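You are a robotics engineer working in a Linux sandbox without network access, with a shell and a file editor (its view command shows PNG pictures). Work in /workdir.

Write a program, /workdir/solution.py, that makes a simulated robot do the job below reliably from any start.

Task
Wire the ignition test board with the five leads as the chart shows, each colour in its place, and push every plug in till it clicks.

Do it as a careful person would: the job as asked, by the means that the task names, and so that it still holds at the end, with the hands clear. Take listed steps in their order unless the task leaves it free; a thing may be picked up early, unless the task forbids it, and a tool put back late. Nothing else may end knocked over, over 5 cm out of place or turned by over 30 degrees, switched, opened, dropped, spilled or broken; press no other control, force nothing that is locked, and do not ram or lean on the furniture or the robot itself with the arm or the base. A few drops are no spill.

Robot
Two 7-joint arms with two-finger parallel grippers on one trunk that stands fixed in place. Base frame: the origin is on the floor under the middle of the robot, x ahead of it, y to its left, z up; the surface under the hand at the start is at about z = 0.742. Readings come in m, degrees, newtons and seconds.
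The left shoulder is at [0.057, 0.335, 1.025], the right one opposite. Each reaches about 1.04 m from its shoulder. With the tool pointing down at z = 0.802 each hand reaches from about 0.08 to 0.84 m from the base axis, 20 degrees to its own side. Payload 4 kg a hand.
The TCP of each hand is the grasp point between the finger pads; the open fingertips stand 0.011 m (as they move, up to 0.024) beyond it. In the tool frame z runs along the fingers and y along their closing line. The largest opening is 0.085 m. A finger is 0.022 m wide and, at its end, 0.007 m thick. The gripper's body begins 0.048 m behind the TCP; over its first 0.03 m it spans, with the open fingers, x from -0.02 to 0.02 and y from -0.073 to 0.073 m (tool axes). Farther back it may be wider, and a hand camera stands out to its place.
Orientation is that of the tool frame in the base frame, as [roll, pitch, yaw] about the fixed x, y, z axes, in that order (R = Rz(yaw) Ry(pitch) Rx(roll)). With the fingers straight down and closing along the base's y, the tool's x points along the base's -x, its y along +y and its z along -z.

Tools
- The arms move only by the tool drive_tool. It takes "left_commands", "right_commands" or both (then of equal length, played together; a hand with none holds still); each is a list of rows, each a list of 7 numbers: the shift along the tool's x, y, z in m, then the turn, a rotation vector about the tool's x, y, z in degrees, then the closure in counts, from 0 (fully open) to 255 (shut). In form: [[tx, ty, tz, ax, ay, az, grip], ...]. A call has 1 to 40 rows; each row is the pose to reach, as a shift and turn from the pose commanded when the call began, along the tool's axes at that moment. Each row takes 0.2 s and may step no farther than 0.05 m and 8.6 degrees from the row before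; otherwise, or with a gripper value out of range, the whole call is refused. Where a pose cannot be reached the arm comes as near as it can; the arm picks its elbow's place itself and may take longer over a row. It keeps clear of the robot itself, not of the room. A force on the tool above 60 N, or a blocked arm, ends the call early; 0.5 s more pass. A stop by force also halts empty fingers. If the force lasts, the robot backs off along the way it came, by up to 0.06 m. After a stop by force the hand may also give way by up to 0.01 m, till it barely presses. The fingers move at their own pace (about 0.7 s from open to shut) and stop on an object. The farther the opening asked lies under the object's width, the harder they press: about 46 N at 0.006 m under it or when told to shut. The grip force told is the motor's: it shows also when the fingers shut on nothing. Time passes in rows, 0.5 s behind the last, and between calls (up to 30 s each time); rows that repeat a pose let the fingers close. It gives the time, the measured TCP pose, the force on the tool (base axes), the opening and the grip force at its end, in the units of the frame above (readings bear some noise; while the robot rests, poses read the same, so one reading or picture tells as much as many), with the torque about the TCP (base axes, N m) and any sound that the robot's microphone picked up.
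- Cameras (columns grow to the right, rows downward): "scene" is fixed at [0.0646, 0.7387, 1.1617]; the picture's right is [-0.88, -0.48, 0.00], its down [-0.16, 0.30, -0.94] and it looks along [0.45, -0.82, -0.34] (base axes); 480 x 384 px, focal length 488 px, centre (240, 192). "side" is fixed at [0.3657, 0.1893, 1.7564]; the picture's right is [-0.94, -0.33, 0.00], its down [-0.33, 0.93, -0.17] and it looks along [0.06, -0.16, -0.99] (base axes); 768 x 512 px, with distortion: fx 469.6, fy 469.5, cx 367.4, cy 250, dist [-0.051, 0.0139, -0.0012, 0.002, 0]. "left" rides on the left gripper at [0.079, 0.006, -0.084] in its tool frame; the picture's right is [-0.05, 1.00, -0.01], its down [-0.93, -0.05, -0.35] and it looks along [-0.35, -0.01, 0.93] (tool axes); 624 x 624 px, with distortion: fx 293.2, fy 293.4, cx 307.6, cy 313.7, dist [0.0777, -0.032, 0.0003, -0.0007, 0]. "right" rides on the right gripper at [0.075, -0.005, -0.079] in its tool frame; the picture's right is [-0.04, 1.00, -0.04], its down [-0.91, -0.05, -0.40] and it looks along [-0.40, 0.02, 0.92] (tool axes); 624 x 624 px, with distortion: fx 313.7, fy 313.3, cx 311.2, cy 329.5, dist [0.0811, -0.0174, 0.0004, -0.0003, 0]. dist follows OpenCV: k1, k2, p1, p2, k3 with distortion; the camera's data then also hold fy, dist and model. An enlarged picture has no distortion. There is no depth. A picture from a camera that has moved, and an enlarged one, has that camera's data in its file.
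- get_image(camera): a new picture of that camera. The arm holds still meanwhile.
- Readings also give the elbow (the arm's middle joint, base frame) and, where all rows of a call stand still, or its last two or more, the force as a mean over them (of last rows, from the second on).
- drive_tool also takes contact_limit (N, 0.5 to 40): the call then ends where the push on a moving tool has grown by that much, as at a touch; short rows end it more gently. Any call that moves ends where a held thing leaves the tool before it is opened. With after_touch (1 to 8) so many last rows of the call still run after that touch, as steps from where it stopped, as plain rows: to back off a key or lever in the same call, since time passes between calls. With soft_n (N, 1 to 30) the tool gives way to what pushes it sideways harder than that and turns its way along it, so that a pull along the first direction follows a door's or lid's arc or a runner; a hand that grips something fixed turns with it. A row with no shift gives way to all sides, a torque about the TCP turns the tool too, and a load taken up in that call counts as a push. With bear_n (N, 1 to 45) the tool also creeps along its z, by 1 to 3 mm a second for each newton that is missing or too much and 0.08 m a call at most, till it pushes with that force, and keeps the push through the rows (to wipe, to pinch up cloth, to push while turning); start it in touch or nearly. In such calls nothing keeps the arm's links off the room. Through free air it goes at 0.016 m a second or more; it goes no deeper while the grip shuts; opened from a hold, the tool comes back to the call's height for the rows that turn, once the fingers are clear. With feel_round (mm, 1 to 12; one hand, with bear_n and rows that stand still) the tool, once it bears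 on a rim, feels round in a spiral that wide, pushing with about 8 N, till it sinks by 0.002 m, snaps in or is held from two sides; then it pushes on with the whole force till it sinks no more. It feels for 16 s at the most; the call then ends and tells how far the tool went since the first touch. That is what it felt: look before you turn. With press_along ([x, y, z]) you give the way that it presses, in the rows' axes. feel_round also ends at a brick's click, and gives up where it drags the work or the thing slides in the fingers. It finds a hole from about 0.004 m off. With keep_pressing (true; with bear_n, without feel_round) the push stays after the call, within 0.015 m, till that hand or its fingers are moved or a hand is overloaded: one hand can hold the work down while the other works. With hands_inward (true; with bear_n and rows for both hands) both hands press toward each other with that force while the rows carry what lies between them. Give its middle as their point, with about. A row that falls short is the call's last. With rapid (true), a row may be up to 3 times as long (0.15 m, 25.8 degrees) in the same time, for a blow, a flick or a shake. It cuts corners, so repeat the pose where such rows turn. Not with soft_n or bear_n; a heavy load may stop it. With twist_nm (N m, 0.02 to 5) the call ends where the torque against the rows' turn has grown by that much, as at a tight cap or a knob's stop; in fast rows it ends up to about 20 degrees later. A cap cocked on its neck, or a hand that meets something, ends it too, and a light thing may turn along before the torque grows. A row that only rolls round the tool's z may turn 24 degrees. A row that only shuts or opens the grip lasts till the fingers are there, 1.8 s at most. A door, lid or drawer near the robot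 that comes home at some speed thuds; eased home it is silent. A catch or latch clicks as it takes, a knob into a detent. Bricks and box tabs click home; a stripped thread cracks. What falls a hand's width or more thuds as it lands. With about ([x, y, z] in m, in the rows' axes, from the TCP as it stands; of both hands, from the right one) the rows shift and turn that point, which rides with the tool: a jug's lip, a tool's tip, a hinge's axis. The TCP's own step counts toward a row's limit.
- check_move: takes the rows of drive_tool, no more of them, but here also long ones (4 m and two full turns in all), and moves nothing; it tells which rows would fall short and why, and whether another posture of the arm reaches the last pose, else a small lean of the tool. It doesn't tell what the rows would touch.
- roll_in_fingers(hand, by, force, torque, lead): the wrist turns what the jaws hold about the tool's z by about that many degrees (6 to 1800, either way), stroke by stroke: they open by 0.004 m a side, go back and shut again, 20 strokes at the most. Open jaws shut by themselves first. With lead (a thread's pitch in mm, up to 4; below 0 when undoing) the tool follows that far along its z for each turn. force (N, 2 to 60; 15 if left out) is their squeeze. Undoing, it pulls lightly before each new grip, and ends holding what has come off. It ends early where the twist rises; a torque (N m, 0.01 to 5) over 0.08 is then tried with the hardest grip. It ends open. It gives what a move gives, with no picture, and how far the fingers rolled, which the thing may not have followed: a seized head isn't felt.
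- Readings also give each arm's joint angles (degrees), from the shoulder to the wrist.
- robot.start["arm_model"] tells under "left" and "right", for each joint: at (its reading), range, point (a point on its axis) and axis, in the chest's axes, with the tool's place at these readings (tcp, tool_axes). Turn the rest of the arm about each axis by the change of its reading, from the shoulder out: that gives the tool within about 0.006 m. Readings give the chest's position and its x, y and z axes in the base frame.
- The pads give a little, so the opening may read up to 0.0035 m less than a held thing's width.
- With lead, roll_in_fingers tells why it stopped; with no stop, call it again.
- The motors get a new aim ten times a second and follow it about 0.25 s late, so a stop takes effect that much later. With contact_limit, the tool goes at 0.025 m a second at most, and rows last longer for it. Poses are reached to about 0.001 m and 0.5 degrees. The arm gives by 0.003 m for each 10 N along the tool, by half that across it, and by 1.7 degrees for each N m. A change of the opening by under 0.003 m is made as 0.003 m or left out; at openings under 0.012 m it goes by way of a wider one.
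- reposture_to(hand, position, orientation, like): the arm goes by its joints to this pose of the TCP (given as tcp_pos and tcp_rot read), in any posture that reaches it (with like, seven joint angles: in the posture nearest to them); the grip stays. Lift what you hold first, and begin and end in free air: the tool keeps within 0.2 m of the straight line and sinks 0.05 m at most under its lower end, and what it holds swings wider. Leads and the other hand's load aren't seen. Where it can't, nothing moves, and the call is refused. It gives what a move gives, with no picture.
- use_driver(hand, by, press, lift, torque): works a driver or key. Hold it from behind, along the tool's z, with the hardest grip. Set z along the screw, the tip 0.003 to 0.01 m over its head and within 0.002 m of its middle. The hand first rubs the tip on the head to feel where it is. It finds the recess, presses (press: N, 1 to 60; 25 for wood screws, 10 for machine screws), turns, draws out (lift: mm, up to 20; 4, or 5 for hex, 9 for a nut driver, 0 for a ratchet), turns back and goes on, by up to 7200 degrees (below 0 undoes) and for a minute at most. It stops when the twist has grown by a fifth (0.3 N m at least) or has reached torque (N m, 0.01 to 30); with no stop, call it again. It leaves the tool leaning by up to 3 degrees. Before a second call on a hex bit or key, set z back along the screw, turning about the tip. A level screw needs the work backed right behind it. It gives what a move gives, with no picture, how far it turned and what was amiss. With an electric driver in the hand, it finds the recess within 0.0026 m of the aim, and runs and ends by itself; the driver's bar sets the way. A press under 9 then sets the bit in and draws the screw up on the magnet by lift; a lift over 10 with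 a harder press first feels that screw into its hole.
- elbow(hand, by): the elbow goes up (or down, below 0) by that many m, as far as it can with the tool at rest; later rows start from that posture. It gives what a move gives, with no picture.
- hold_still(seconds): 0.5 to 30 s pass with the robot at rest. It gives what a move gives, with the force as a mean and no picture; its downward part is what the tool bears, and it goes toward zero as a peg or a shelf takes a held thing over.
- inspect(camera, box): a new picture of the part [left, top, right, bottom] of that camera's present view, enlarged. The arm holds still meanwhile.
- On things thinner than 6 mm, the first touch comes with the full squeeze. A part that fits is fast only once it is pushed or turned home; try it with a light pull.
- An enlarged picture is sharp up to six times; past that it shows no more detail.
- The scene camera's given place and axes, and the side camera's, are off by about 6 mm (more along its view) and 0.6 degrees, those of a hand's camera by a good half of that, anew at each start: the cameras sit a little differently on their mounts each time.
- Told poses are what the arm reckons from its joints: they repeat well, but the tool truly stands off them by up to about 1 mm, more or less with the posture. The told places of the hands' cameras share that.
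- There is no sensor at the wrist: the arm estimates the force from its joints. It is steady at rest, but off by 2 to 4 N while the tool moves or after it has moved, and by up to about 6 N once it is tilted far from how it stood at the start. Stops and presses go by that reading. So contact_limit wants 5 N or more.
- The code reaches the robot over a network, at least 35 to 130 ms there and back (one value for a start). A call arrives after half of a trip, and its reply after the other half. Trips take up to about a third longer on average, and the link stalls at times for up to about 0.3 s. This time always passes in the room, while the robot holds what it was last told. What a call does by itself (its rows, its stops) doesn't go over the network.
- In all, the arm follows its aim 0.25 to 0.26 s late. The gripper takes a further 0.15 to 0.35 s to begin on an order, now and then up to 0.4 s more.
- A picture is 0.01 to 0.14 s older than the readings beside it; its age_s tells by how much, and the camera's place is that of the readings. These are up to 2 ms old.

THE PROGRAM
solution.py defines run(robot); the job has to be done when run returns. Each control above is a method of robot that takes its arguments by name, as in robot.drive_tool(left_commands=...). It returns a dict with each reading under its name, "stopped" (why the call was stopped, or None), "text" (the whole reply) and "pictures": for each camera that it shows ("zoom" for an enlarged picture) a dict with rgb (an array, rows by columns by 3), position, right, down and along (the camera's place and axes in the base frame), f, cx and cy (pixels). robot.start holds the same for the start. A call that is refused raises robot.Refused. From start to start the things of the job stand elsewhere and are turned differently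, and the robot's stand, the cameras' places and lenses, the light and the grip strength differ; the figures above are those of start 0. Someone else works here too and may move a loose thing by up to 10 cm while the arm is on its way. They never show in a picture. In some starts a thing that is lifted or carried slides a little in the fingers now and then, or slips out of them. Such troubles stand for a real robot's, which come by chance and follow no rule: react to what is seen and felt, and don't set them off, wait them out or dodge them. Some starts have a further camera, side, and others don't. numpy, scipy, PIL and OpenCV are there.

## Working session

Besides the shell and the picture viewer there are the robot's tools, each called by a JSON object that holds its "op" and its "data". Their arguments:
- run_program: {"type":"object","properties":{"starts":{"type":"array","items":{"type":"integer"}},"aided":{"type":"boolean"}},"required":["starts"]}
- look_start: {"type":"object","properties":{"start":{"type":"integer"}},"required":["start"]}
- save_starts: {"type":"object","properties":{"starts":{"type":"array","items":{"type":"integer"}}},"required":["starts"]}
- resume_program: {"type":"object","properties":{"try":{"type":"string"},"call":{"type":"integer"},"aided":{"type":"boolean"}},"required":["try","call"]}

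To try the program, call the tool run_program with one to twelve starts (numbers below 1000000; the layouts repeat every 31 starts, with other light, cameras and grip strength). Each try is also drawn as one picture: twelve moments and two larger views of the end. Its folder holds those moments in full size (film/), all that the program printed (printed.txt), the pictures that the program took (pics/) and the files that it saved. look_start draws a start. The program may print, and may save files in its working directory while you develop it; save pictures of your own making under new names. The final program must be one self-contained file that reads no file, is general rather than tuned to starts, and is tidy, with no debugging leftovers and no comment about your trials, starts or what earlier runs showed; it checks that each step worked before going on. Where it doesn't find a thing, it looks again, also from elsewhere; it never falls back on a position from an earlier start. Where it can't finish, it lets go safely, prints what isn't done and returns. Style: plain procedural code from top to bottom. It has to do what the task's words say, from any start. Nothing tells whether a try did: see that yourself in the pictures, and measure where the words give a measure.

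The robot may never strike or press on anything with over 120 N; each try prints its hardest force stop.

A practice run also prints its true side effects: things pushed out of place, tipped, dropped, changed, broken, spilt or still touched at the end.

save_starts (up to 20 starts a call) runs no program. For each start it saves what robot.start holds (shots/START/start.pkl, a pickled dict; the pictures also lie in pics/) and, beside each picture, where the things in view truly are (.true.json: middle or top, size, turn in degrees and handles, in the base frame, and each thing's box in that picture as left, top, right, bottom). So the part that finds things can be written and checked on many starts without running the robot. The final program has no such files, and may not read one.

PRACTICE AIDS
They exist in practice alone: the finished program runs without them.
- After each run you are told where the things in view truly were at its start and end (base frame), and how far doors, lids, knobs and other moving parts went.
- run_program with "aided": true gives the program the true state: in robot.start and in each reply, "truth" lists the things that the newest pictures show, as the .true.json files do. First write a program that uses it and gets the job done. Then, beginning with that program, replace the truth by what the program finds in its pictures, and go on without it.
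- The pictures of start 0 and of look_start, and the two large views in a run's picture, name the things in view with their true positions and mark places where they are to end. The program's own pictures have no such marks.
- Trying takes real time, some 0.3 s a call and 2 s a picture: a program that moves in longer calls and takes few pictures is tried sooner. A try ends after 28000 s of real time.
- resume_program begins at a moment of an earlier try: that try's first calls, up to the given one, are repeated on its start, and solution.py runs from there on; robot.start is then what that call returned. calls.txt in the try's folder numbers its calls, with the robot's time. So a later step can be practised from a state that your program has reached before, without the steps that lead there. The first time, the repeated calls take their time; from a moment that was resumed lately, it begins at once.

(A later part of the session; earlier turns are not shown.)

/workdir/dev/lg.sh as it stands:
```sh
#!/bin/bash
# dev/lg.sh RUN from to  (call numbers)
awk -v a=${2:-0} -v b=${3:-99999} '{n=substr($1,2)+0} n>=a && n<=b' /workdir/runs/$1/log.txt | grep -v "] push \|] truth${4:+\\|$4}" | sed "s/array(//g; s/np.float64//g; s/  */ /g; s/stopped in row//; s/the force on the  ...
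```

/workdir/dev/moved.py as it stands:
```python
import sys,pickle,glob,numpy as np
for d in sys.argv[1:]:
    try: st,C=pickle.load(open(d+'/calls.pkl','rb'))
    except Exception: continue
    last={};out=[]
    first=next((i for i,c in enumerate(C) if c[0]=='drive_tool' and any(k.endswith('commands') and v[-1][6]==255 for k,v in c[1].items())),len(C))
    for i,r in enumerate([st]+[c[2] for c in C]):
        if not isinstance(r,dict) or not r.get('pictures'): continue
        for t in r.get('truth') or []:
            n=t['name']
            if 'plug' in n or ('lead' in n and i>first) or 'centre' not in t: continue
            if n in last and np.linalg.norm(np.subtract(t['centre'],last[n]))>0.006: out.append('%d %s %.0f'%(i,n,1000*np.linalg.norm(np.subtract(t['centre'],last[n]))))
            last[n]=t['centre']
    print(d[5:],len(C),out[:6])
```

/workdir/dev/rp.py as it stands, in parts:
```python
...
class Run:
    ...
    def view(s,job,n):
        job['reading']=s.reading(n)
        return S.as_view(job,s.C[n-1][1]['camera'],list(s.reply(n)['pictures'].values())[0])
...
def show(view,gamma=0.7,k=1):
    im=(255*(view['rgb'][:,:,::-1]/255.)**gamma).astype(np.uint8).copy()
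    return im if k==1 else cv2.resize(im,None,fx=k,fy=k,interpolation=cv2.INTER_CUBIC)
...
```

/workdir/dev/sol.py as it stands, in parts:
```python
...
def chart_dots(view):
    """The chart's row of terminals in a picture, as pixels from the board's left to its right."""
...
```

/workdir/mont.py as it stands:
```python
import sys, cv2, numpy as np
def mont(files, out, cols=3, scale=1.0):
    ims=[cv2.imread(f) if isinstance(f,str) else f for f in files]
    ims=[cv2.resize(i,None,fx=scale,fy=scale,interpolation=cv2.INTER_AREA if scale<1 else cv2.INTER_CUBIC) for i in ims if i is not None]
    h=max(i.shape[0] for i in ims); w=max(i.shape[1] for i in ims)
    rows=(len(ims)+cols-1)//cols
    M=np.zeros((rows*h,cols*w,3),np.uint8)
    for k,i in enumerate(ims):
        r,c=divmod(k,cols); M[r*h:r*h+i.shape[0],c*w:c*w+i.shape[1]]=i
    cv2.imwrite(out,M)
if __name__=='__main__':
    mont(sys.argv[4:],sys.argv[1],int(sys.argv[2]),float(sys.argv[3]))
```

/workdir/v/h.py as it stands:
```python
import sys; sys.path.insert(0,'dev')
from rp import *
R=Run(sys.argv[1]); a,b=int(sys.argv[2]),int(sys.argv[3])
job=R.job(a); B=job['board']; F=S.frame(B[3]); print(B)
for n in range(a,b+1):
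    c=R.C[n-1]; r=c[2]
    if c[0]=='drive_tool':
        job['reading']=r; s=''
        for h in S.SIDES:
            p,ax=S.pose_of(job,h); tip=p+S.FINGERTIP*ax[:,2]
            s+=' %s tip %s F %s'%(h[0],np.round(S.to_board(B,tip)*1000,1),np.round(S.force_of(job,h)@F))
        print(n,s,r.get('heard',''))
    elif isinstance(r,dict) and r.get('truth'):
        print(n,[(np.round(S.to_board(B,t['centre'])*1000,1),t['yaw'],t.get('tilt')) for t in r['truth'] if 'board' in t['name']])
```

View /workdir/v/a.png

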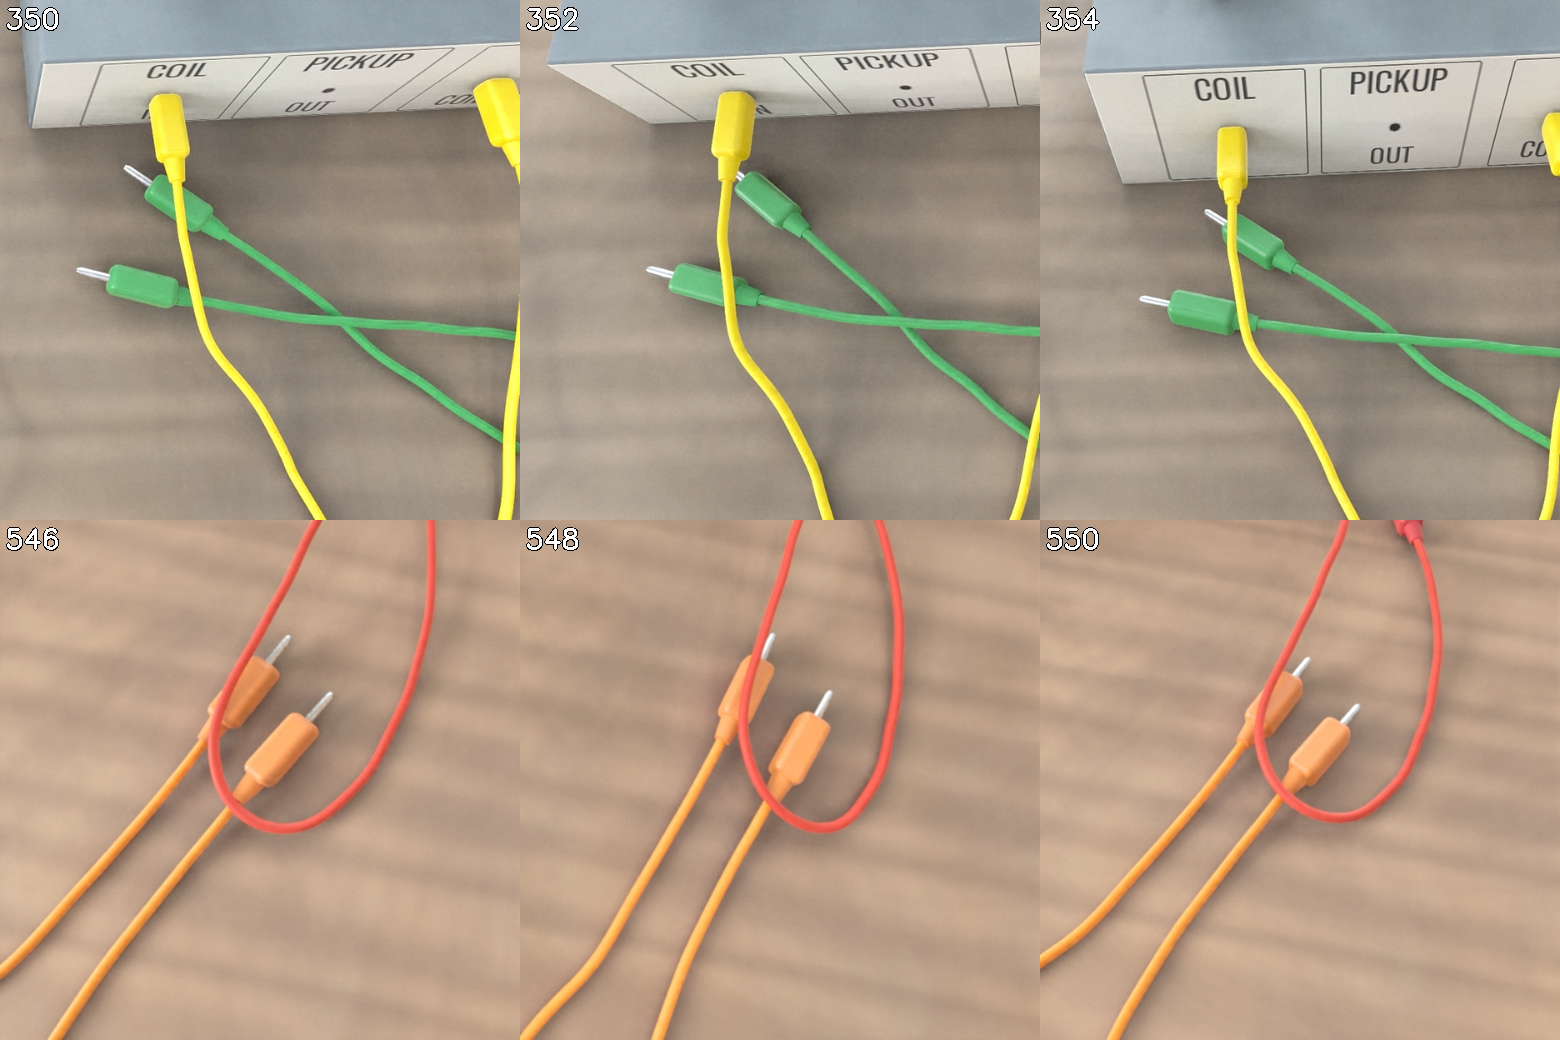

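{"op": "run_program", "data": {"starts": [12,14,15,32,33,34,38,39,40,37,44,36], "aided": true}}

```text
start 12: the program ran to its end; ended at 1219 s after 717 calls; force stops 0; side effects: none; picture: runs/033_start12/film.png
truly, at the start (base frame, m): red lead middle [0.42, 0.046, 0.742]; red plug middle [0.548, 0.051, 0.745], turned -82.0 degrees; red plug middle [0.496, -0.039, 0.745], turned -116.0 degrees; orange lead middle [0.398, -0.131, 0.743]; orange plug middle [0.5, -0.186, 0.745], turned -130.0 degrees; orange plug middle [0.465, -0.224, 0.745], turned -129.0 degrees; green lead middle [0.45, 0.303, 0.742]; green plug middle [0.581, 0.293, 0.745], turned -100.0 degrees; green plug middle [0.522, 0.233, 0.745], turned -94.0 degrees; blue lead middle [0.387, -0.106, 0.743]; blue plug middle [0.491, -0.062, 0.745], turned -83.0 degrees; blue plug middle [0.505, -0.114, 0.746], turned -84.0 degrees; yellow lead middle [0.446, 0.166, 0.742]; yellow plug middle [0.532, 0.144, 0.745], turned -144.0 degrees; yellow plug middle [0.556, 0.108, 0.745], turned -91.0 degrees; ignition test board middle [0.639, -0.02, 0.814], turned -98.0 degrees
truly, at the end (base frame, m): red lead middle [0.448, -0.18, 0.751]; red plug middle [0.54, -0.247, 0.768], turned -98.0 degrees; red plug middle [0.552, -0.159, 0.768], turned -98.0 degrees; orange lead middle [0.456, -0.097, 0.75]; orange plug middle [0.557, -0.122, 0.768], turned -98.0 degrees; orange plug middle [0.564, -0.071, 0.768], turned -98.0 degrees; green lead middle [0.457, -0.104, 0.758]; green plug middle [0.569, -0.034, 0.768], turned -98.0 degrees; green plug middle [0.545, -0.21, 0.767], turned -98.0 degrees; blue lead middle [0.477, 0.106, 0.753]; blue plug middle [0.594, 0.142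, 0.768], turned -98.0 degrees; blue plug middle [0.58, 0.04, 0.768], turned -98.0 degrees; yellow lead middle [0.488, 0.165, 0.752]; yellow plug middle [0.603, 0.207, 0.767], turned -98.0 degrees; yellow plug middle [0.585, 0.077, 0.768], turned -98.0 degrees; dowel sleeve middle [0.459, 0.507, 0.757], turned -116.0 degrees
10 of 10 plugs are home.

start 14: the program ran to its end; ended at 1745 s after 969 calls; force stops 0; side effects: none; picture: runs/033_start14/film.png
truly, at the start (base frame, m): red lead middle [0.484, -0.021, 0.752]; red plug middle [0.595, -0.046, 0.756], turned -112.0 degrees; red plug middle [0.59, -0.069, 0.756], turned -110.0 degrees; orange lead middle [0.565, -0.287, 0.752]; orange plug middle [0.644, -0.217, 0.756], turned -91.0 degrees; orange plug middle [0.704, -0.316, 0.756], turned -89.0 degrees; green lead middle [0.376, 0.162, 0.751]; green plug middle [0.507, 0.139, 0.756], turned -113.0 degrees; green plug middle [0.453, 0.132, 0.756], turned -77.0 degrees; blue lead middle [0.427, -0.13, 0.752]; blue plug middle [0.555, -0.147, 0.756], turned -110.0 degrees; blue plug middle [0.507, -0.198, 0.756], turned -135.0 degrees; yellow lead middle [0.559, 0.033, 0.752]; yellow plug middle [0.639, 0.121, 0.756], turned -22.0 degrees; yellow plug middle [0.655, 0.063, 0.756], turned -27.0 degrees; dowel sleeve middle [0.454, 0.478, 0.766], turned -77.0 degrees
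truly, at the end (base frame, m): red lead middle [0.726, -0.228, 0.779]; red plug middle [0.811, -0.148, 0.78], turned -74.0 degrees; red plug middle [0.838, -0.241, 0.78], turned 106.0 degrees; orange lead middle [0.694, -0.125, 0.763]; orange plug middle [0.8, -0.108, 0.78], turned -74.0 degrees; orange plug middle [0.784, -0.055, 0.78], turned -74.0 degrees; green lead middle [0.701, -0.14, 0.761]; green plug middle [0.773, -0.016, 0.78], turned -74.0 degrees; green plug middle [0.827, -0.202, 0.78], turned -74.0 degrees; blue lead middle [0.634, 0.072, 0.766]; blue plug middle [0.719, 0.171, 0.78], turned -74.0 degrees; blue plug middle [0.75, 0.063, 0.78], turned -74.0 degrees; yellow lead middle [0.626, 0.148, 0.761]; yellow plug middle [0.739, 0.102, 0.78], turned -74.0 degrees; yellow plug middle [0.699, 0.239, 0.78], turned -74.0 degrees; head washer middle [0.504, 0.489, 0.767], turned -77.0 degrees
10 of 10 plugs are home.

start 15: the program ran to its end; ended at 58 s after 42 calls; force stops 0; side effects: none; picture: runs/033_start15/film.png
truly, at the start (base frame, m): red lead middle [0.493, -0.001, 0.737]; red plug middle [0.581, -0.01, 0.739], turned -90.0 degrees; red plug middle [0.619, -0.022, 0.739], turned -92.0 degrees; orange lead middle [0.421, -0.204, 0.734]; orange plug middle [0.499, -0.094, 0.739], turned -34.0 degrees; orange plug middle [0.508, -0.172, 0.74], turned -54.0 degrees; green lead middle [0.454, 0.213, 0.736]; green plug middle [0.557, 0.265, 0.739], turned -66.0 degrees; green plug middle [0.567, 0.17, 0.739], turned -120.0 degrees; blue lead middle [0.541, -0.161, 0.736]; blue plug middle [0.637, -0.097, 0.739], turned -69.0 degrees; blue plug middle [0.656, -0.145, 0.739], turned -69.0 degrees; yellow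 lead middle [0.495, 0.061, 0.737]; yellow plug middle [0.589, 0.109, 0.739], turned -88.0 degrees; yellow plug middle [0.608, 0.071, 0.739], turned -38.0 degrees; ignition test board middle [0.734, 0.0, 0.807], turned -78.0 degrees
truly, at the end (base frame, m): red lead middle [0.493, -0.001, 0.737]; red plug middle [0.581, -0.01, 0.739], turned -90.0 degrees; red plug middle [0.619, -0.022, 0.739], turned -92.0 degrees; orange lead middle [0.421, -0.204, 0.734]; orange plug middle [0.499, -0.094, 0.739], turned -34.0 degrees; orange plug middle [0.508, -0.172, 0.74], turned -54.0 degrees; green lead middle [0.454, 0.213, 0.736]; green plug middle [0.557, 0.265, 0.739], turned -66.0 degrees; green plug middle [0.567, 0.17, 0.739], turned -120.0 degrees; blue lead middle [0.541, -0.161, 0.736]; blue plug middle [0.637, -0.097, 0.739], turned -69.0 degrees; blue plug middle [0.656, -0.145, 0.739], turned -69.0 degrees; yellow lead middle [0.495, 0.061, 0.737]; yellow plug middle [0.589, 0.109, 0.739], turned -88.0 degrees; yellow plug middle [0.608, 0.071, 0.739], turned -38.0 degrees; long head nut middle [0.437, 0.464, 0.758], turned -82.0 degrees
Not done: no lead is plugged in, because the chart could not be read.

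start 32: the program ran to its end; ended at 1484 s after 840 calls; force stops 1, the hardest at 110 N; side effects: none; picture: runs/033_start32/film.png
truly, at the start (base frame, m): red lead middle [0.484, 0.102, 0.749]; red plug middle [0.596, 0.079, 0.753], turned -125.0 degrees; red plug middle [0.57, 0.006, 0.753], turned -125.0 degrees; orange lead middle [0.434, -0.141, 0.75]; orange plug middle [0.542, -0.142, 0.753], turned -108.0 degrees; orange plug middle [0.553, -0.183, 0.753], turned -101.0 degrees; green lead middle [0.415, 0.334, 0.749]; green plug middle [0.54, 0.286, 0.753], turned -107.0 degrees; green plug middle [0.47, 0.247, 0.753], turned -118.0 degrees; blue lead middle [0.455, -0.081, 0.75]; blue plug middle [0.573, -0.036, 0.753], turned -79.0 degrees; blue plug middle [0.565, -0.081, 0.753], turned -75.0 degrees; yellow lead middle [0.393, 0.181, 0.749]; yellow plug middle [0.455, 0.222, 0.753], turned -114.0 degrees; yellow plug middle [0.53, 0.198, 0.753], turned -96.0 degrees; ignition test board middle [0.69, 0.088, 0.832], turned -82.0 degrees
truly, at the end (base frame, m): red lead middle [0.617, -0.114, 0.764]; red plug middle [0.733, -0.15, 0.779], turned 94.0 degrees; red plug middle [0.726, -0.048, 0.778], turned 94.0 degrees; orange lead middle [0.607, 0.01, 0.761]; orange plug middle [0.719, 0.053, 0.779], turned -86.0 degrees; orange plug middle [0.723, -0.006, 0.779], turned -86.0 degrees; green lead middle [0.619, -0.009, 0.76]; green plug middle [0.716, 0.096, 0.779], turned -86.0 degrees; green plug middle [0.729, -0.107, 0.779], turned -86.0 degrees; blue lead middle [0.594, 0.232, 0.759]; blue plug middle [0.702, 0.299, 0.779], turned -86.0 degrees; blue plug middle [0.71, 0.181, 0.779], turned -86.0 degrees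; yellow lead middle [0.607, 0.29, 0.761]; yellow plug middle [0.707, 0.224, 0.779], turned -86.0 degrees; yellow plug middle [0.697, 0.373, 0.779], turned -86.0 degrees; head washer middle [0.408, 0.504, 0.765], turned -53.0 degrees
10 of 10 plugs are home.

start 33: the program ran to its end; ended at 1471 s after 812 calls; force stops 0; side effects: te cap tipped; te cap was pushed out of place; picture: runs/033_start33/film.png
truly, at the start (base frame, m): red lead middle [0.428, -0.086, 0.746]; red plug middle [0.524, -0.126, 0.748], turned -133.0 degrees; red plug middle [0.513, -0.175, 0.748], turned -138.0 degrees; orange lead middle [0.323, -0.304, 0.744]; orange plug middle [0.455, -0.298, 0.748], turned -102.0 degrees; orange plug middle [0.41, -0.34, 0.748], turned -88.0 degrees; green lead middle [0.466, 0.043, 0.744]; green plug middle [0.549, 0.146, 0.748], turned -39.0 degrees; green plug middle [0.567, 0.053, 0.748], turned -36.0 degrees; blue lead middle [0.416, -0.176, 0.744]; blue plug middle [0.485, -0.276, 0.748], turned -161.0 degrees; blue plug middle [0.451, -0.27, 0.748], turned -132.0 degrees; yellow lead middle [0.399, -0.018, 0.745]; yellow plug middle [0.529, -0.029, 0.748], turned -104.0 degrees; yellow plug middle [0.479, -0.029, 0.748], turned -81.0 degrees; ignition test board middle [0.613, -0.134, 0.816], turned -97.0 degrees
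truly, at the end (base frame, m): red lead middle [0.426, -0.098, 0.744]; red plug middle [0.534, -0.132, 0.748], turned -119.0 degrees; red plug middle [0.514, -0.175, 0.748], turned -132.0 degrees; orange lead middle [0.441, -0.196, 0.757]; orange plug middle [0.541, -0.185, 0.77], turned -98.0 degrees; orange plug middle [0.534, -0.235, 0.77], turned -98.0 degrees; green lead middle [0.446, -0.221, 0.755]; green plug middle [0.522, -0.323, 0.769], turned -98.0 degrees; green plug middle [0.546, -0.148, 0.77], turned -97.0 degrees; blue lead middle [0.463, -0.016, 0.756]; blue plug middle [0.556, -0.074, 0.77], turned -98.0 degrees; blue plug middle [0.569, 0.027, 0.77], turned -98.0 degrees; yellow lead middle [0.467, 0.056, 0.758]; yellow plug middle [0.56, -0.037, 0.77], turned -98.0 degrees; yellow plug middle [0.578, 0.091, 0.77], turned 82.0 degrees; dowel sleeve middle [0.441, 0.419, 0.76], turned -127.0 degrees
Not done: the red lead is not home in socket 9 from the left.
Not done: the red lead is not home in socket 11 from the left.
8 of 10 plugs are home.

start 34: the program ran to its end; ended at 1529 s after 812 calls; force stops 0; side effects: none; picture: runs/033_start34/film.png
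truly, at the start (base frame, m): red lead middle [0.365, -0.182, 0.751]; red plug middle [0.457, -0.115, 0.754], turned -47.0 degrees; red plug middle [0.477, -0.181, 0.754], turned -99.0 degrees; orange lead middle [0.376, -0.368, 0.75]; orange plug middle [0.455, -0.363, 0.754], turned -122.0 degrees; orange plug middle [0.507, -0.408, 0.754], turned -107.0 degrees; green lead middle [0.429, 0.043, 0.752]; green plug middle [0.533, 0.101, 0.754], turned -60.0 degrees; green plug middle [0.542, 0.049, 0.754], turned -75.0 degrees; blue lead middle [0.374, -0.308, 0.752]; blue plug middle [0.46, -0.224, 0.754], turned -70.0 degrees; blue plug middle [0.498, -0.342, 0.754], turned -101.0 degrees; yellow lead middle [0.432, -0.01, 0.75]; yellow plug middle [0.548, -0.008, 0.754], turned -87.0 degrees; yellow plug middle [0.531, -0.076, 0.754], turned -115.0 degrees; ignition test board middle [0.667, -0.17, 0.826], turned -94.0 degrees
truly, at the end (base frame, m): red lead middle [0.481, -0.36, 0.76]; red plug middle [0.578, -0.413, 0.777], turned -94.0 degrees; red plug middle [0.585, -0.32, 0.777], turned -94.0 degrees; orange lead middle [0.484, -0.252, 0.763]; orange plug middle [0.588, -0.281, 0.777], turned -95.0 degrees; orange plug middle [0.592, -0.228, 0.777], turned 0.0 degrees; green lead middle [0.484, -0.272, 0.761]; green plug middle [0.595, -0.189, 0.777], turned -94.0 degrees; green plug middle [0.581, -0.374, 0.777], turned -95.0 degrees; blue lead middle [0.497, -0.054, 0.773]; blue plug middle [0.609, -0.005, 0.777], turned -94.0 degrees; blue plug middle [0.601, -0.112, 0.777], turned 86.0 degrees; yellow lead middle [0.501, 0.008, 0.76]; yellow plug middle [0.615, 0.063, 0.777], turned -94.0 degrees; yellow plug middle [0.604, -0.073, 0.777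], turned -95.0 degrees; head washer middle [0.45, 0.388, 0.767], turned -141.0 degrees
10 of 10 plugs are home.

start 38: the program ran to its end; ended at 1742 s after 1101 calls; force stops 0; side effects: none; picture: runs/033_start38/film.png
truly, at the start (base frame, m): red lead middle [0.403, 0.039, 0.734]; red plug middle [0.514, 0.069, 0.737], turned -108.0 degrees; red plug middle [0.504, -0.037, 0.737], turned -131.0 degrees; orange lead middle [0.427, -0.271, 0.734]; orange plug middle [0.506, -0.181, 0.737], turned -65.0 degrees; orange plug middle [0.553, -0.265, 0.737], turned -73.0 degrees; green lead middle [0.384, 0.237, 0.734]; green plug middle [0.496, 0.208, 0.737], turned -126.0 degrees; green plug middle [0.456, 0.138, 0.737], turned -147.0 degrees; blue lead middle [0.373, -0.153, 0.734]; blue plug middle [0.458, -0.086, 0.737], turned -85.0 degrees; blue plug middle [0.486, -0.119, 0.737], turned -77.0 degrees; yellow lead middle [0.318, 0.079, 0.734]; yellow plug middle [0.439, 0.117, 0.737], turned -112.0 degrees; yellow plug middle [0.406, -0.026, 0.737], turned -120.0 degrees; dowel sleeve middle [0.418, 0.423, 0.749], turned -48.0 degrees
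truly, at the end (base frame, m): red lead middle [0.503, -0.165, 0.746]; red plug middle [0.609, -0.208, 0.761], turned -86.0 degrees; red plug middle [0.602, -0.115, 0.761], turned -85.0 degrees; orange lead middle [0.484, -0.062, 0.746]; orange plug middle [0.594, -0.023, 0.761], turned -85.0 degrees; orange plug middle [0.598, -0.076, 0.761], turned -85.0 degrees; green lead middle [0.497, -0.073, 0.75]; green plug middle [0.591, 0.016, 0.761], turned -85.0 degrees; green plug middle [0.606, -0.169, 0.761], turned -85.0 degrees; blue lead middle [0.442, 0.109, 0.748]; blue plug middle [0.584, 0.094, 0.761], turned 95.0 degrees; blue plug middle [0.453, 0.246, 0.737], turned 139.0 degrees; yellow lead middle [0.467, 0.188, 0.746]; yellow plug middle [0.57, 0.269, 0.761], turned -85.0 degrees; yellow plug middle [0.581, 0.133, 0.761], turned -85.0 degrees; dowel sleeve middle [0.418, 0.423, 0.749], turned -48.0 degrees
Not done: the blue lead is not home in socket 2 from the left.
9 of 10 plugs are home.

start 39: the program ran to its end; ended at 1283 s after 710 calls; force stops 0; side effects: none; picture: runs/033_start39/film.png
truly, at the start (base frame, m): red lead middle [0.336, -0.038, 0.752]; red plug middle [0.455, -0.072, 0.755], turned -129.0 degrees; red plug middle [0.406, -0.066, 0.755], turned -48.0 degrees; orange lead middle [0.353, -0.276, 0.752]; orange plug middle [0.455, -0.319, 0.755], turned -126.0 degrees; orange plug middle [0.452, -0.336, 0.755], turned -110.0 degrees; green lead middle [0.422, 0.215, 0.752]; green plug middle [0.528, 0.215, 0.755], turned -135.0 degrees; green plug middle [0.519, 0.13, 0.755], turned -125.0 degrees; blue lead middle [0.338, -0.139, 0.752]; blue plug middle [0.429, -0.117, 0.755], turned -98.0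 degrees; blue plug middle [0.467, -0.152, 0.755], turned -101.0 degrees; yellow lead middle [0.385, 0.1, 0.752]; yellow plug middle [0.48, 0.059, 0.755], turned -148.0 degrees; yellow plug middle [0.465, 0.001, 0.755], turned -127.0 degrees; ignition test board middle [0.617, -0.048, 0.826], turned -97.0 degrees
truly, at the end (base frame, m): red lead middle [0.417, -0.218, 0.759]; red plug middle [0.529, -0.193, 0.778], turned -97.0 degrees; red plug middle [0.517, -0.285, 0.778], turned -97.0 degrees; orange lead middle [0.427, -0.107, 0.766]; orange plug middle [0.534, -0.155, 0.778], turned 83.0 degrees; orange plug middle [0.54, -0.102, 0.778], turned 83.0 degrees; green lead middle [0.443, -0.146, 0.766]; green plug middle [0.522, -0.246, 0.778], turned -97.0 degrees; green plug middle [0.545, -0.063, 0.778], turned -97.0 degrees; blue lead middle [0.452, 0.075, 0.764]; blue plug middle [0.568, 0.119, 0.778], turned -97.0 degrees; blue plug middle [0.555, 0.014, 0.778], turned -97.0 degrees; yellow lead middle [0.471, 0.14, 0.771]; yellow plug middle [0.56, 0.052, 0.778], turned -98.0 degrees; yellow plug middle [0.577, 0.187, 0.778], turned 42.0 degrees; long head nut middle [0.489, 0.406, 0.772], turned -133.0 degrees
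10 of 10 plugs are home.

start 40: the program ran to its end; ended at 1742 s after 955 calls; force stops 0; side effects: none; picture: runs/033_start40/film.png
truly, at the start (base frame, m): red lead middle [0.353, -0.156, 0.738]; red plug middle [0.457, -0.132, 0.741], turned -67.0 degrees; red plug middle [0.46, -0.113, 0.741], turned -68.0 degrees; orange lead middle [0.302, -0.359, 0.737]; orange plug middle [0.424, -0.325, 0.741], turned -84.0 degrees; orange plug middle [0.402, -0.413, 0.741], turned -103.0 degrees; green lead middle [0.417, 0.053, 0.739]; green plug middle [0.517, 0.082, 0.741], turned -98.0 degrees; green plug middle [0.537, 0.028, 0.741], turned -81.0 degrees; blue lead middle [0.377, -0.221, 0.737]; blue plug middle [0.492, -0.21, 0.741], turned -97.0 degrees; blue plug middle [0.485, -0.261, 0.741], turned -97.0 degrees; yellow lead middle [0.407, 0.014, 0.737]; yellow plug middle [0.502, -0.05, 0.741], turned -126.0 degrees; yellow plug middle [0.491, -0.059, 0.741], turned -122.0 degrees; dowel sleeve middle [0.442, 0.297, 0.753], turned -85.0 degrees
truly, at the end (base frame, m): red lead middle [0.448, -0.422, 0.746]; red plug middle [0.559, -0.374, 0.763], turned -93.0 degrees; red plug middle [0.554, -0.461, 0.763], turned -93.0 degrees; orange lead middle [0.456, -0.313, 0.751]; orange plug middle [0.561, -0.337, 0.763], turned -94.0 degrees; orange plug middle [0.565, -0.286, 0.763], turned -94.0 degrees; green lead middle [0.463, -0.337, 0.758]; green plug middle [0.556, -0.424, 0.763], turned 89.0 degrees; green plug middle [0.567, -0.249, 0.763], turned -93.0 degrees; blue lead middle [0.476, -0.117, 0.746]; blue plug middle [0.572, -0.175, 0.763], turned -94.0 degrees; blue plug middle [0.578, -0.074, 0.763], turned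 -93.0 degrees; yellow lead middle [0.509, -0.079, 0.755]; yellow plug middle [0.582, -0.009, 0.763], turned -94.0 degrees; yellow plug middle [0.574, -0.138, 0.763], turned -93.0 degrees; dowel sleeve middle [0.434, 0.396, 0.753], turned -85.0 degrees
10 of 10 plugs are home.

start 37: the program ran to its end; ended at 1423 s after 777 calls; force stops 0; side effects: none; picture: runs/033_start37/film.png
truly, at the start (base frame, m): red lead middle [0.498, -0.049, 0.737]; red plug middle [0.597, 0.024, 0.741], turned -70.0 degrees; red plug middle [0.596, -0.045, 0.741], turned -68.0 degrees; orange lead middle [0.487, -0.284, 0.737]; orange plug middle [0.6, -0.22, 0.741], turned -76.0 degrees; orange plug middle [0.593, -0.303, 0.741], turned -69.0 degrees; green lead middle [0.397, 0.101, 0.737]; green plug middle [0.504, 0.146, 0.741], turned -80.0 degrees; green plug middle [0.513, 0.095, 0.741], turned -80.0 degrees; blue lead middle [0.551, -0.167, 0.737]; blue plug middle [0.623, -0.125, 0.741], turned -50.0 degrees; blue plug middle [0.662, -0.1, 0.741], turned -42.0 degrees; yellow lead middle [0.477, 0.121, 0.739]; yellow plug middle [0.588, 0.146, 0.741], turned -90.0 degrees; yellow plug middle [0.588, 0.094, 0.741], turned -90.0 degrees; dowel sleeve middle [0.509, 0.362, 0.752], turned -22.0 degrees
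truly, at the end (base frame, m): red lead middle [0.633, -0.243, 0.745]; red plug middle [0.739, -0.277, 0.763], turned -78.0 degrees; red plug middle [0.72, -0.19, 0.763], turned -77.0 degrees; orange lead middle [0.606, -0.159, 0.746]; orange plug middle [0.712, -0.153, 0.763], turned -78.0 degrees; orange plug middle [0.7, -0.103, 0.763], turned -78.0 degrees; green lead middle [0.621, -0.179, 0.767]; green plug middle [0.693, -0.066, 0.763], turned 102.0 degrees; green plug middle [0.731, -0.24, 0.763], turned 14.0 degrees; blue lead middle [0.559, 0.06, 0.749]; blue plug middle [0.656, 0.108, 0.763], turned -78.0 degrees; blue plug middle [0.678, 0.007, 0.763], turned -78.0 degrees; yellow lead middle [0.548, 0.088, 0.749]; yellow plug middle [0.642, 0.172, 0.763], turned -78.0 degrees; yellow plug middle [0.67, 0.044, 0.763], turned -78.0 degrees; head washer middle [0.441, 0.446, 0.753], turned -22.0 degrees
10 of 10 plugs are home.

start 44: the program ran to its end; ended at 1292 s after 713 calls; force stops 0; side effects: none; picture: runs/033_start44/film.png
truly, at the start (base frame, m): red lead middle [0.485, -0.014, 0.745]; red plug middle [0.591, 0.033, 0.748], turned -79.0 degrees; red plug middle [0.601, -0.018, 0.748], turned -79.0 degrees; orange lead middle [0.395, -0.235, 0.745]; orange plug middle [0.513, -0.236, 0.748], turned -101.0 degrees; orange plug middle [0.501, -0.248, 0.748], turned -90.0 degrees; green lead middle [0.6, 0.3, 0.745]; green plug middle [0.704, 0.277, 0.748], turned -128.0 degrees; green plug middle [0.68, 0.198, 0.748], turned -134.0 degrees; blue lead middle [0.442, -0.115, 0.745]; blue plug middle [0.571, -0.08, 0.748], turned -83.0 degrees; blue plug middle [0.53, -0.181, 0.748], turned -92.0 degrees;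 yellow lead middle [0.502, 0.096, 0.745]; yellow plug middle [0.584, 0.193, 0.748], turned -47.0 degrees; yellow plug middle [0.612, 0.111, 0.748], turned -49.0 degrees; dowel sleeve middle [0.661, 0.456, 0.76], turned -89.0 degrees
truly, at the end (base frame, m): red lead middle [0.508, -0.174, 0.755]; red plug middle [0.626, -0.157, 0.77], turned -103.0 degrees; red plug middle [0.605, -0.243, 0.77], turned -104.0 degrees; orange lead middle [0.535, -0.089, 0.755]; orange plug middle [0.634, -0.12, 0.77], turned -104.0 degrees; orange plug middle [0.647, -0.07, 0.77], turned -104.0 degrees; green lead middle [0.533, -0.096, 0.754]; green plug middle [0.655, -0.034, 0.77], turned -103.0 degrees; green plug middle [0.614, -0.207, 0.77], turned -104.0 degrees; blue lead middle [0.587, 0.108, 0.756]; blue plug middle [0.673, 0.039, 0.77], turned -104.0 degrees; blue plug middle [0.697, 0.139, 0.77], turned -103.0 degrees; yellow lead middle [0.593, 0.169, 0.755]; yellow plug middle [0.712, 0.203, 0.77], turned -103.0 degrees; yellow plug middle [0.682, 0.075, 0.77], turned -104.0 degrees; dowel sleeve middle [0.661, 0.456, 0.76], turned -89.0 degrees
10 of 10 plugs are home.

start 36: the program ran to its end; ended at 2234 s after 1262 calls; force stops 0; side effects: none; picture: runs/033_start36/film.png
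truly, at the start (base frame, m): red lead middle [0.447, 0.157, 0.75]; red plug middle [0.522, 0.224, 0.754], turned -80.0 degrees; red plug middle [0.571, 0.194, 0.754], turned -51.0 degrees; orange lead middle [0.471, -0.129, 0.75]; orange plug middle [0.542, -0.017, 0.754], turned -49.0 degrees; orange plug middle [0.573, -0.096, 0.754], turned -31.0 degrees; green lead middle [0.323, 0.388, 0.75]; green plug middle [0.459, 0.417, 0.754], turned -107.0 degrees; green plug middle [0.388, 0.343, 0.754], turned -39.0 degrees; blue lead middle [0.474, 0.043, 0.75]; blue plug middle [0.596, 0.067, 0.754], turned -77.0 degrees; blue plug middle [0.57, 0.03, 0.754], turned -52.0 degrees; yellow lead middle [0.376, 0.288, 0.75]; yellow plug middle [0.47, 0.368, 0.754], turned -55.0 degrees; yellow plug middle [0.495, 0.272, 0.754], turned -104.0 degrees; ignition test board middle [0.679, 0.124, 0.832], turned -80.0 degrees
truly, at the end (base frame, m): red lead middle [0.69, -0.096, 0.762]; red plug middle [0.787, -0.022, 0.779], turned -76.0 degrees; red plug middle [0.811, -0.119, 0.779], turned -76.0 degrees; orange lead middle [0.672, 0.002, 0.762]; orange plug middle [0.777, 0.019, 0.779], turned -76.0 degrees; orange plug middle [0.762, 0.075, 0.779], turned -77.0 degrees; green lead middle [0.69, 0.002, 0.763]; green plug middle [0.801, -0.078, 0.779], turned -76.0 degrees; green plug middle [0.752, 0.115, 0.779], turned -76.0 degrees; blue lead middle [0.618, 0.227, 0.76]; blue plug middle [0.731, 0.197, 0.779], turned -76.0 degrees; blue plug middle [0.703, 0.309, 0.779], turned -76.0 degrees; yellow lead middle [0.595, 0.281, 0.762]; yellow plug middle [0.683, 0.38, 0.779], turned -76.0 degrees; yellow plug middle [0.721, 0.238, 0.779], turned -76.0 degrees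; dowel sleeve middle [0.429, 0.609, 0.765], turned -40.0 degrees
Not done: the yellow lead is not home in socket 1 from the left.
9 of 10 plugs are home.
```

```bash
cd /workdir && python3 dev/story.py runs/033_start{32,33,38,36,14} | cut -c1-150; dev/lg.sh 033_start15 0 50 | cut -c1-150; python3 - <<'EOF'
import sys; sys.path.insert(0,'dev')
from rp import *
R=Run('033_start15'); ims=[]
for n in [k for k in R.files if k>31]:
    job=R.job(n); v=R.view(job,n); d,s=S.chart_dots(v); print(n,None if d is None else len(d),s); ims.append(cv2.resize(show(v),(520,520)))
cv2.imwrite('v/a.png',np.hstack(ims))
EOF
```

```text
== runs/033_start32
60 y(-78,160,6 y0) 0l out(-94,138 c-0.31) *
116 y(-138,150,6 y-105) 2l *
174 b(-82,-124,6 y15) 3l out(-132,166 c-0.21) *
235 b(-168,176,6 y45) 1l *
294 r(-68,-38,6 y-37) 8r out(-100,-272 c-0.29) * STOP@339 the force on the tool pas HEARD@339 pop lay(-152,-144 y8) BOARD SEATS
406 g(-236,186,6 y-41) 5l out(-118,-134 c-0.25) *
463 g(-122,-122,6 y-41) 9r slid2.0 *
533 o(-180,-262,6 y-86) 7r out(-144,8 c-0.25) *
593 o(-160,40,6 y56) 6l *
651 r(-198,-280,6 y-71) 10r out(-88,-156 c-0.25) *
710 r(-128,-156,6 y34) 8r blocked cord 7.3 lay(-140,-212 y4)
735 r(-122,-184,6 y34) 8r lay(-184,-166 y4)
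767 r(-162,-162,6 y34) 8r * SEATS
== runs/033_start33
58 y(-42,118,10 y-7) 2l out(-122,262 c-0.29) *
113 y(-140,234,35 y45) 0l blocked cord 3.1 lay(-214,204 y68)
146 y(-226,204,28 y90) 0l felt6.2 *
205 o(-80,-160,6 y-15) 7r blocked
220 b(-52,-136,10 y-67) 3r out(-100,212 c-0.23) *
301 b(-74,180,6 y45) 1l lay(-134,194 y-8)
332 b(-120,204,10 y37) 1l *
387 o(-122,-208,10 y-0) 7r out(-86,-170 c-0.19) *
440 o(-104,-164,6 y-98) 6r felt6.8 *
498 g(-64,208,6 y44) 5r out(-100,-176 c-0.32) *
554 g(-124,-132,10 y-83) 9r *
609 r(-68,416,35 y-143) 8l unseen
624 r(-68,418,35 y-151) 8l blocked
639 r(-72,422,35 y-143) 8l missed
657 r(-66,412,35 y-136) 8l missed
675 r(-64,424,28 y-151) 8l missed
699 r(-72,420,35 y-143) 8l missed
714 r(-68,414,35 y-128) 8l width 0.0164 out(-166,-144 c-0.25)
746 r(-200,-30,16 y157) 8r blocked
761 r(-208,-44,6 y-106) 8r blocked
776 r(-180,-34,16 y-8) 8r blocked
791 r(-202,-34,16 y164) 8r blocked LIMIT
== runs/033_start38
60 y(-200,-26,6 y-33) 2l out(-94,258 c-0.31) *
119 y(-136,280,6 y35) 0l *
174 g(-92,198,6 y-33) 5l out(-86,-154 c-0.25) *
229 g(-100,-162,6 y-33) 9r lay(-84,-234 y5) BOARD SEATS
293 g(-76,-236,11 y-25) 9r *
350 r(-102,-44,6 y-25) 8r lay(-82,-96 y5)
381 r(-74,-94,6 y-10) 8r out(-86,-234 c-0.28) *
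442 r(-140,-240,6 y-93) 10r *
496 o(-86,-268,29 y20) 7r out(-116,22 c-0.26) felt6.9 *
556 o(-126,42,6 y42) 6r *
612 b(-144,-88,6 y12) 3l blocked cord 2.0 out(-158,96 c-0.26) STOP@638 the held thing left the t HEARD@638 thud lay(-112,34 y5)
649 b(-48,76,11 y20) 3l out(-100,186 c-0.32) * cord 0.0 cord 0.0
766 b(-84,236,6 y50) 1l blocked cord 0.0 cord 0.4 cord 0.4 cord 0.4
895 b(-90,256,6 y50) 1l blocked cord 0.0 cord 0.0
963 b(-136,214,6 y57) 1l blocked cord 0.0 cord 0.4
1015 b(-124,232,17 y50) 1l blocked cord 0.4 cord 0.0 cord 0.0 LIMIT
== runs/033_start36
60 b(-30,-16,6 y10) 3l out(-142,188 c-0.25) *
117 b(-198,196,6 y137) 1r lay(-232,160 y10)
147 b(-228,174,6 y40) 1l width 0.0173 *
201 o(-98,-90,6 y40) 7r out(-100,-20 c-0.30) felt8.3 * HEARD@250 pop lay(-148,-70 y10) BOARD SEATS
313 y(-234,294,6 y31) 0l out(-112,74 c-0.27) felt1.2 felt5.1 SEATS WEAK@480 SEATS
554 y(-152,60,12 y-44) 2l lay(-136,184 y9) BOARD SEATS
617 y(-128,188,12 y-8) 2l *
673 g(-306,300,32 y44) 5l out(-170,-114 c-0.21) *
734 g(-172,-82,6 y-106) 9r lay(-212,-56 y14) HEARD@759 thud
763 g(-174,-62,6 y-31) 9r width 0.0163 missed
789 g(-174,-64,6 y-31) 9r width 0.0163 missed
813 g(-176,-62,6 y-31) 9r missed cord 7.7 lay(-226,-74 y14) HEARD@838 thud
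842 g(-176,-102,12 y-16) 9r width 0.0173 slid1.4 *
915 r(-170,110,6 y37) 10r out(-132,-158 c-0.28) STOP@953 the arm was blocked (hand WEAK@954 *
974 r(-152,-144,6 y52) 8r *
1029 o(-286,-56,12 y14) 7r width 0.0136 out(-158,-20 c-0.26) *
1086 o(-182,-22,6 y142) 6r lay(-222,-52 y14)
1114 o(-222,-20,6 y52) 6r width 0.0163 missed
1140 o(-220,-20,6 y59) 6l width 0.0168 missed
1165 o(-222,-20,6 y59) 6l missed cord 2.4 lay(-182,-52 y14) HEARD@1187 thud
1191 o(-186,2,6 y52) 6l width 0.0176 * SEATS
== runs/033_start14
60 g(-178,134,6 y-21) 5l out(-144,-104 c-0.21) *
118 g(-156,-76,6 y-36) 9r *
178 y(-46,110,6 y69) 2l out(-100,266 c-0.32) *
240 y(-140,282,6 y114) 0l *
296 b(-184,-202,6 y-44) 3l out(-138,250 c-0.25) TOUCH@328 False [-0.2016 -0.1031 -2.6484] helped False True True BOARD SEATS *
409 b(-162,222,6 y37) 1l blocked cord 1.9 lay(-240,182 y75)
438 b(-224,174,6 y52) 1l width 0.0173 *
495 o(-48,-228,6 y0) 7r out(-128,10 c-0.26) WEAK@534 BOARD SEATS
607 o(-122,-40,11 y1) 7r out(-128,14 c-0.26) *
665 o(-146,10,6 y106) 6r *
725 r(-192,22,6 y-21) 8r blocked
740 r(-204,2,6 y-21) 8r blocked
755 r(-204,2,6 y-21) 8r blocked cord 2.4 out(-108,-128 c-0.27)
789 r(-70,-142,6 y46) 8r blocked
804 r(-70,-142,6 y46) 8r blocked cord 1.9 out(-108,-132 c-0.27)
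837 r(-90,-156,6 y39) 10r out(-108,-132 c-0.28) STOP@877 the arm was blocked (hand WEAK@878 *
898 r(-144,-144,6 y46) 8r STOP@933 the arm was blocked (hand WEAK@934 * SEATS
[6] calibrated left [ 0.570 -3.9 2.4 1.3 -1.8 2.9] 144
[8] calibrated right [-2.3 0.168 9.5 -3.4 2.6 4.1] 148
[31] board [ 0.683 -0.034 0.734 11.9 0.924] err 0.623 38
[42] cpu 2.4
34 None 0
37 None 0
40 None 0
```

View /workdir/v/a.png

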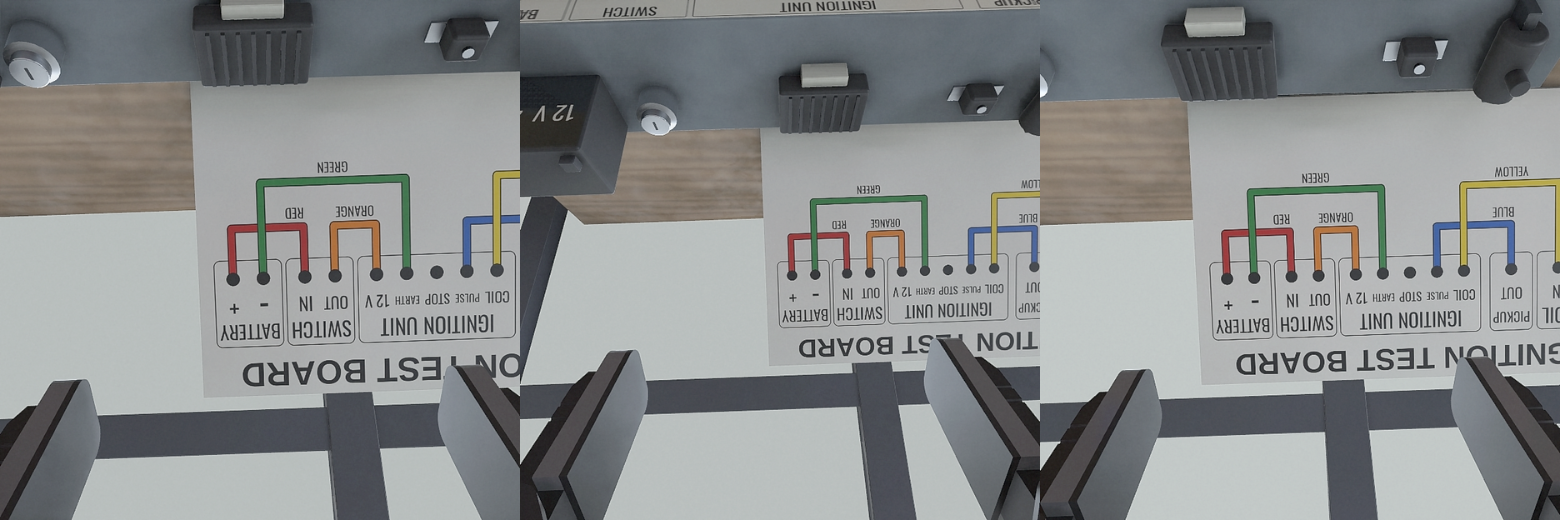

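```bash
cd /workdir && python3 dev/moved.py runs/033* | sed "s/'[0-9]* dowel sleeve [0-9]*',\? \?//g"; python3 v/h.py 033_start32 335 342 | cut -c1-140; python3 v/h.py 033_start36 248 252 | cut -c1-140;  python3 v/h.py 033_start14 324 330 | cut -c1-140; python3 v/h.py 033_start14 529 542 | cut -c1-140; dev/lg.sh 033_start38 245 262; dev/lg.sh 033_start38 362 380; grep -h "\] board" runs/033_start{14,36,38}/log.txt
```

```text
033_start12 717 []
033_start14 969 ['346 ignition test board 6', '542 ignition test board 83']
033_start15 42 []
033_start32 840 ['343 ignition test board 109']
033_start33 812 []
033_start34 812 []
033_start36 1262 ['253 ignition test board 125', '384 ignition test board 21']
033_start37 777 ['398 ignition test board 7']
033_start38 1101 []
033_start39 710 []
033_start40 955 []
033_start44 713 []
[0.6296 0.0524 0.7466 7.5541 1.0723]
335  l tip [102.2 -79.4  77.4] F [23. -3. 36.] r tip [ -17.5 -144.2   29.1] F [-16.  -2.   6.] 
336  l tip [102.2 -79.4  77.4] F [24. -4. 36.] r tip [ -15.3 -144.1   29. ] F [-17.  -2.   6.] snap
337  l tip [102.2 -79.4  77.4] F [24. -3. 36.] r tip [ -15.3 -144.2   29. ] F [-21.  -3.   8.] 
338  l tip [102.2 -79.4  77.4] F [23. -3. 36.] r tip [ -15.3 -144.2   28.8] F [-7. -0.  3.] 
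339  l tip [ 99.2 -74.8  76.9] F [-2. -3.  2.] r tip [ -13.6 -145.1   25.1] F [1. 0. 2.] pop
340  l tip [100.  -74.8  77.9] F [-1. -3.  2.] r tip [ -15.9 -144.7   23.7] F [2. 0. 1.] 
341 [(array([170. ,  53.7,  85.4]), -86.0, 0)]
342  l tip [-137.8  390.4  251.5] F [-2. -1.  1.] r tip [ -16.1 -144.6   23.5] F [1. 1. 2.] 
[0.6214 0.0868 0.7479 9.9146 1.0528]
248  l tip [ 99.9 -49.4  74.1] F [27. -1. 34.] r tip [-14.3 -99.5  29.9] F [-10.  -3.   5.] 
249  l tip [100.4 -50.5  99.3] F [ 4.  1. -2.] r tip [-14.3 -99.5  29.8] F [-11.  -3.   5.] 
250  l tip [100.4 -50.5  99.3] F [ 2. -0. -1.] r tip [-11.2 -98.5  31.5] F [-0. -0.  2.] pop
251 [(array([188.2,  28.2,  84.1]), -81.0, 0)]
252  l tip [-121.4  360.4  249.6] F [ 2.  2. -0.] r tip [-13.1 -99.   28.8] F [-0. -2.  0.] 
[0.6862 0.0108 0.7501 1.0446 1.0218]
324  l tip [-40.1  81.3  26.8] F [-0.  1.  2.] r tip [-254.7 -426.6  248.3] F [-0. -0. -1.] 
325 [(array([61.3, 26.1, 79.9]), -89.0, 0)]
326 [(array([61.3, 26.1, 79.9]), -89.0, 0)]
327  l tip [-40.4  81.2  26.7] F [-1.  0.  2.] r tip [ 99.1  22.6 131.8] F [ 2. -0.  1.] 
328  l tip [-40.5  81.2  26.8] F [-1. -0.  2.] r tip [99.  23.3 99.3] F [2. 1. 7.] 
329 [(array([61.3, 26.1, 79.9]), -89.0, 0)]
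330  l tip [-31.6  82.4  27.3] F [-1.  0.  2.] r tip [99.  23.3 99.3] F [1. 0. 7.] 
[0.6913 0.0109 0.7503 0.0592 1.0218]
529  l tip [100.2  11.   98.4] F [0. 1. 3.] r tip [-41.5 -97.4  26.4] F [1. 0. 0.] 
530 [(array([61.7, 26. , 79.7]), -90.0, 0)]
531  l tip [100.2  10.5  98.5] F [1. 1. 2.] r tip [-33.1 -97.5  26.2] F [0. 0. 0.] 
532  l tip [100.2  10.6  98.4] F [1. 1. 2.] r tip [-32.3 -97.1  26.6] F [-0.  0. -0.] 
533  l tip [100.2  10.6  98.3] F [ 1. -0.  2.] r tip [-21.5 -96.9  26.6] F [0. 0. 1.] 
534  l tip [80.1 10.9 68.9] F [1. 1. 2.] r tip [-21.4 -97.   26.9] F [-0.  0.  1.] 
535  l tip [73.7 10.6 62.9] F [ 0.  1. 10.] r tip [-19.1 -96.9  27.1] F [1. 1. 0.] 
536  l tip [73.4 10.7 62.8] F [ 2. -0.  8.] r tip [-15.7 -97.6  27.5] F [1. 0. 0.] 
537  l tip [73.4 10.7 62.8] F [ 2. -0.  8.] r tip [-13.1 -96.8  27.8] F [ 1.  1. -1.] 
538  l tip [73.4 10.7 62.8] F [ 2. -0.  8.] r tip [ -9.8 -97.1  28. ] F [ 1.  0. -1.] 
539  l tip [75.7 10.2 92. ] F [0. 0. 0.] r tip [ -9.8 -97.   27.8] F [ 1.  0. -1.] 
540 [(array([144.7,  18. ,  79.7]), -74.0, 0)]
541  l tip [-251.2  408.9  248.4] F [ 0. -0.  1.] r tip [ -9.9 -97.1  27.7] F [ 1.  0. -1.] 
542 [(array([144.7,  18. ,  79.7]), -74.0, 0)]
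[245] down [-0.664 0.143 -0.397] [-0.2 -2.2 3. ]
[246] width 0.011
[250] held [-1.9 -0.185 23.6] lean 23.3 was [-1.0 -0. 23.2] 24.0 support 0.750
[256] socket [7, 8, 10, 10] [-0.032 0.743 -0.092 0.031 0. ] 0.139
[256] lay [-0.084 -0.234 0. ] 4.7
[362] again [-0.252 -0.144 0.082] -0.141 0.872
[365] down [-0.027 -0.459 0.385] [-0.4 -1.3 4.7]
[366] width 0.011
[368] stop  7 (right hand): limit
[370] stop  2 (right hand): limit
[370] lay [-0.082 -0.096 0. ] 4.8
[31] board [0.6862 0.0106 0.7506 1.1931 1.0218] err 0.4250 33
[364] board [ 0.6915  0.0111  0.7506 -0.0099  1.0218] err 0.4024 13
[588] board [ 0.7834 -0.0121  0.7506 15.9788  1.0218] err 0.5030 14
[31] board [0.6215 0.0871 0.7477 9.9842 1.0528] err 0.1264 35
[297] board [0.7436 0.1115 0.7477 8.737  1.0528] err 0.2182 27
[600] board [ 0.7638  0.1182  0.7477 14.2837  1.0528] err 0.2107 16
[31] board [0.6024 0.0178 0.7325 4.6359 0.9765] err 0.1402 36
[277] board [0.6014 0.0174 0.7325 4.6998 0.9765] err 0.2519 16
```

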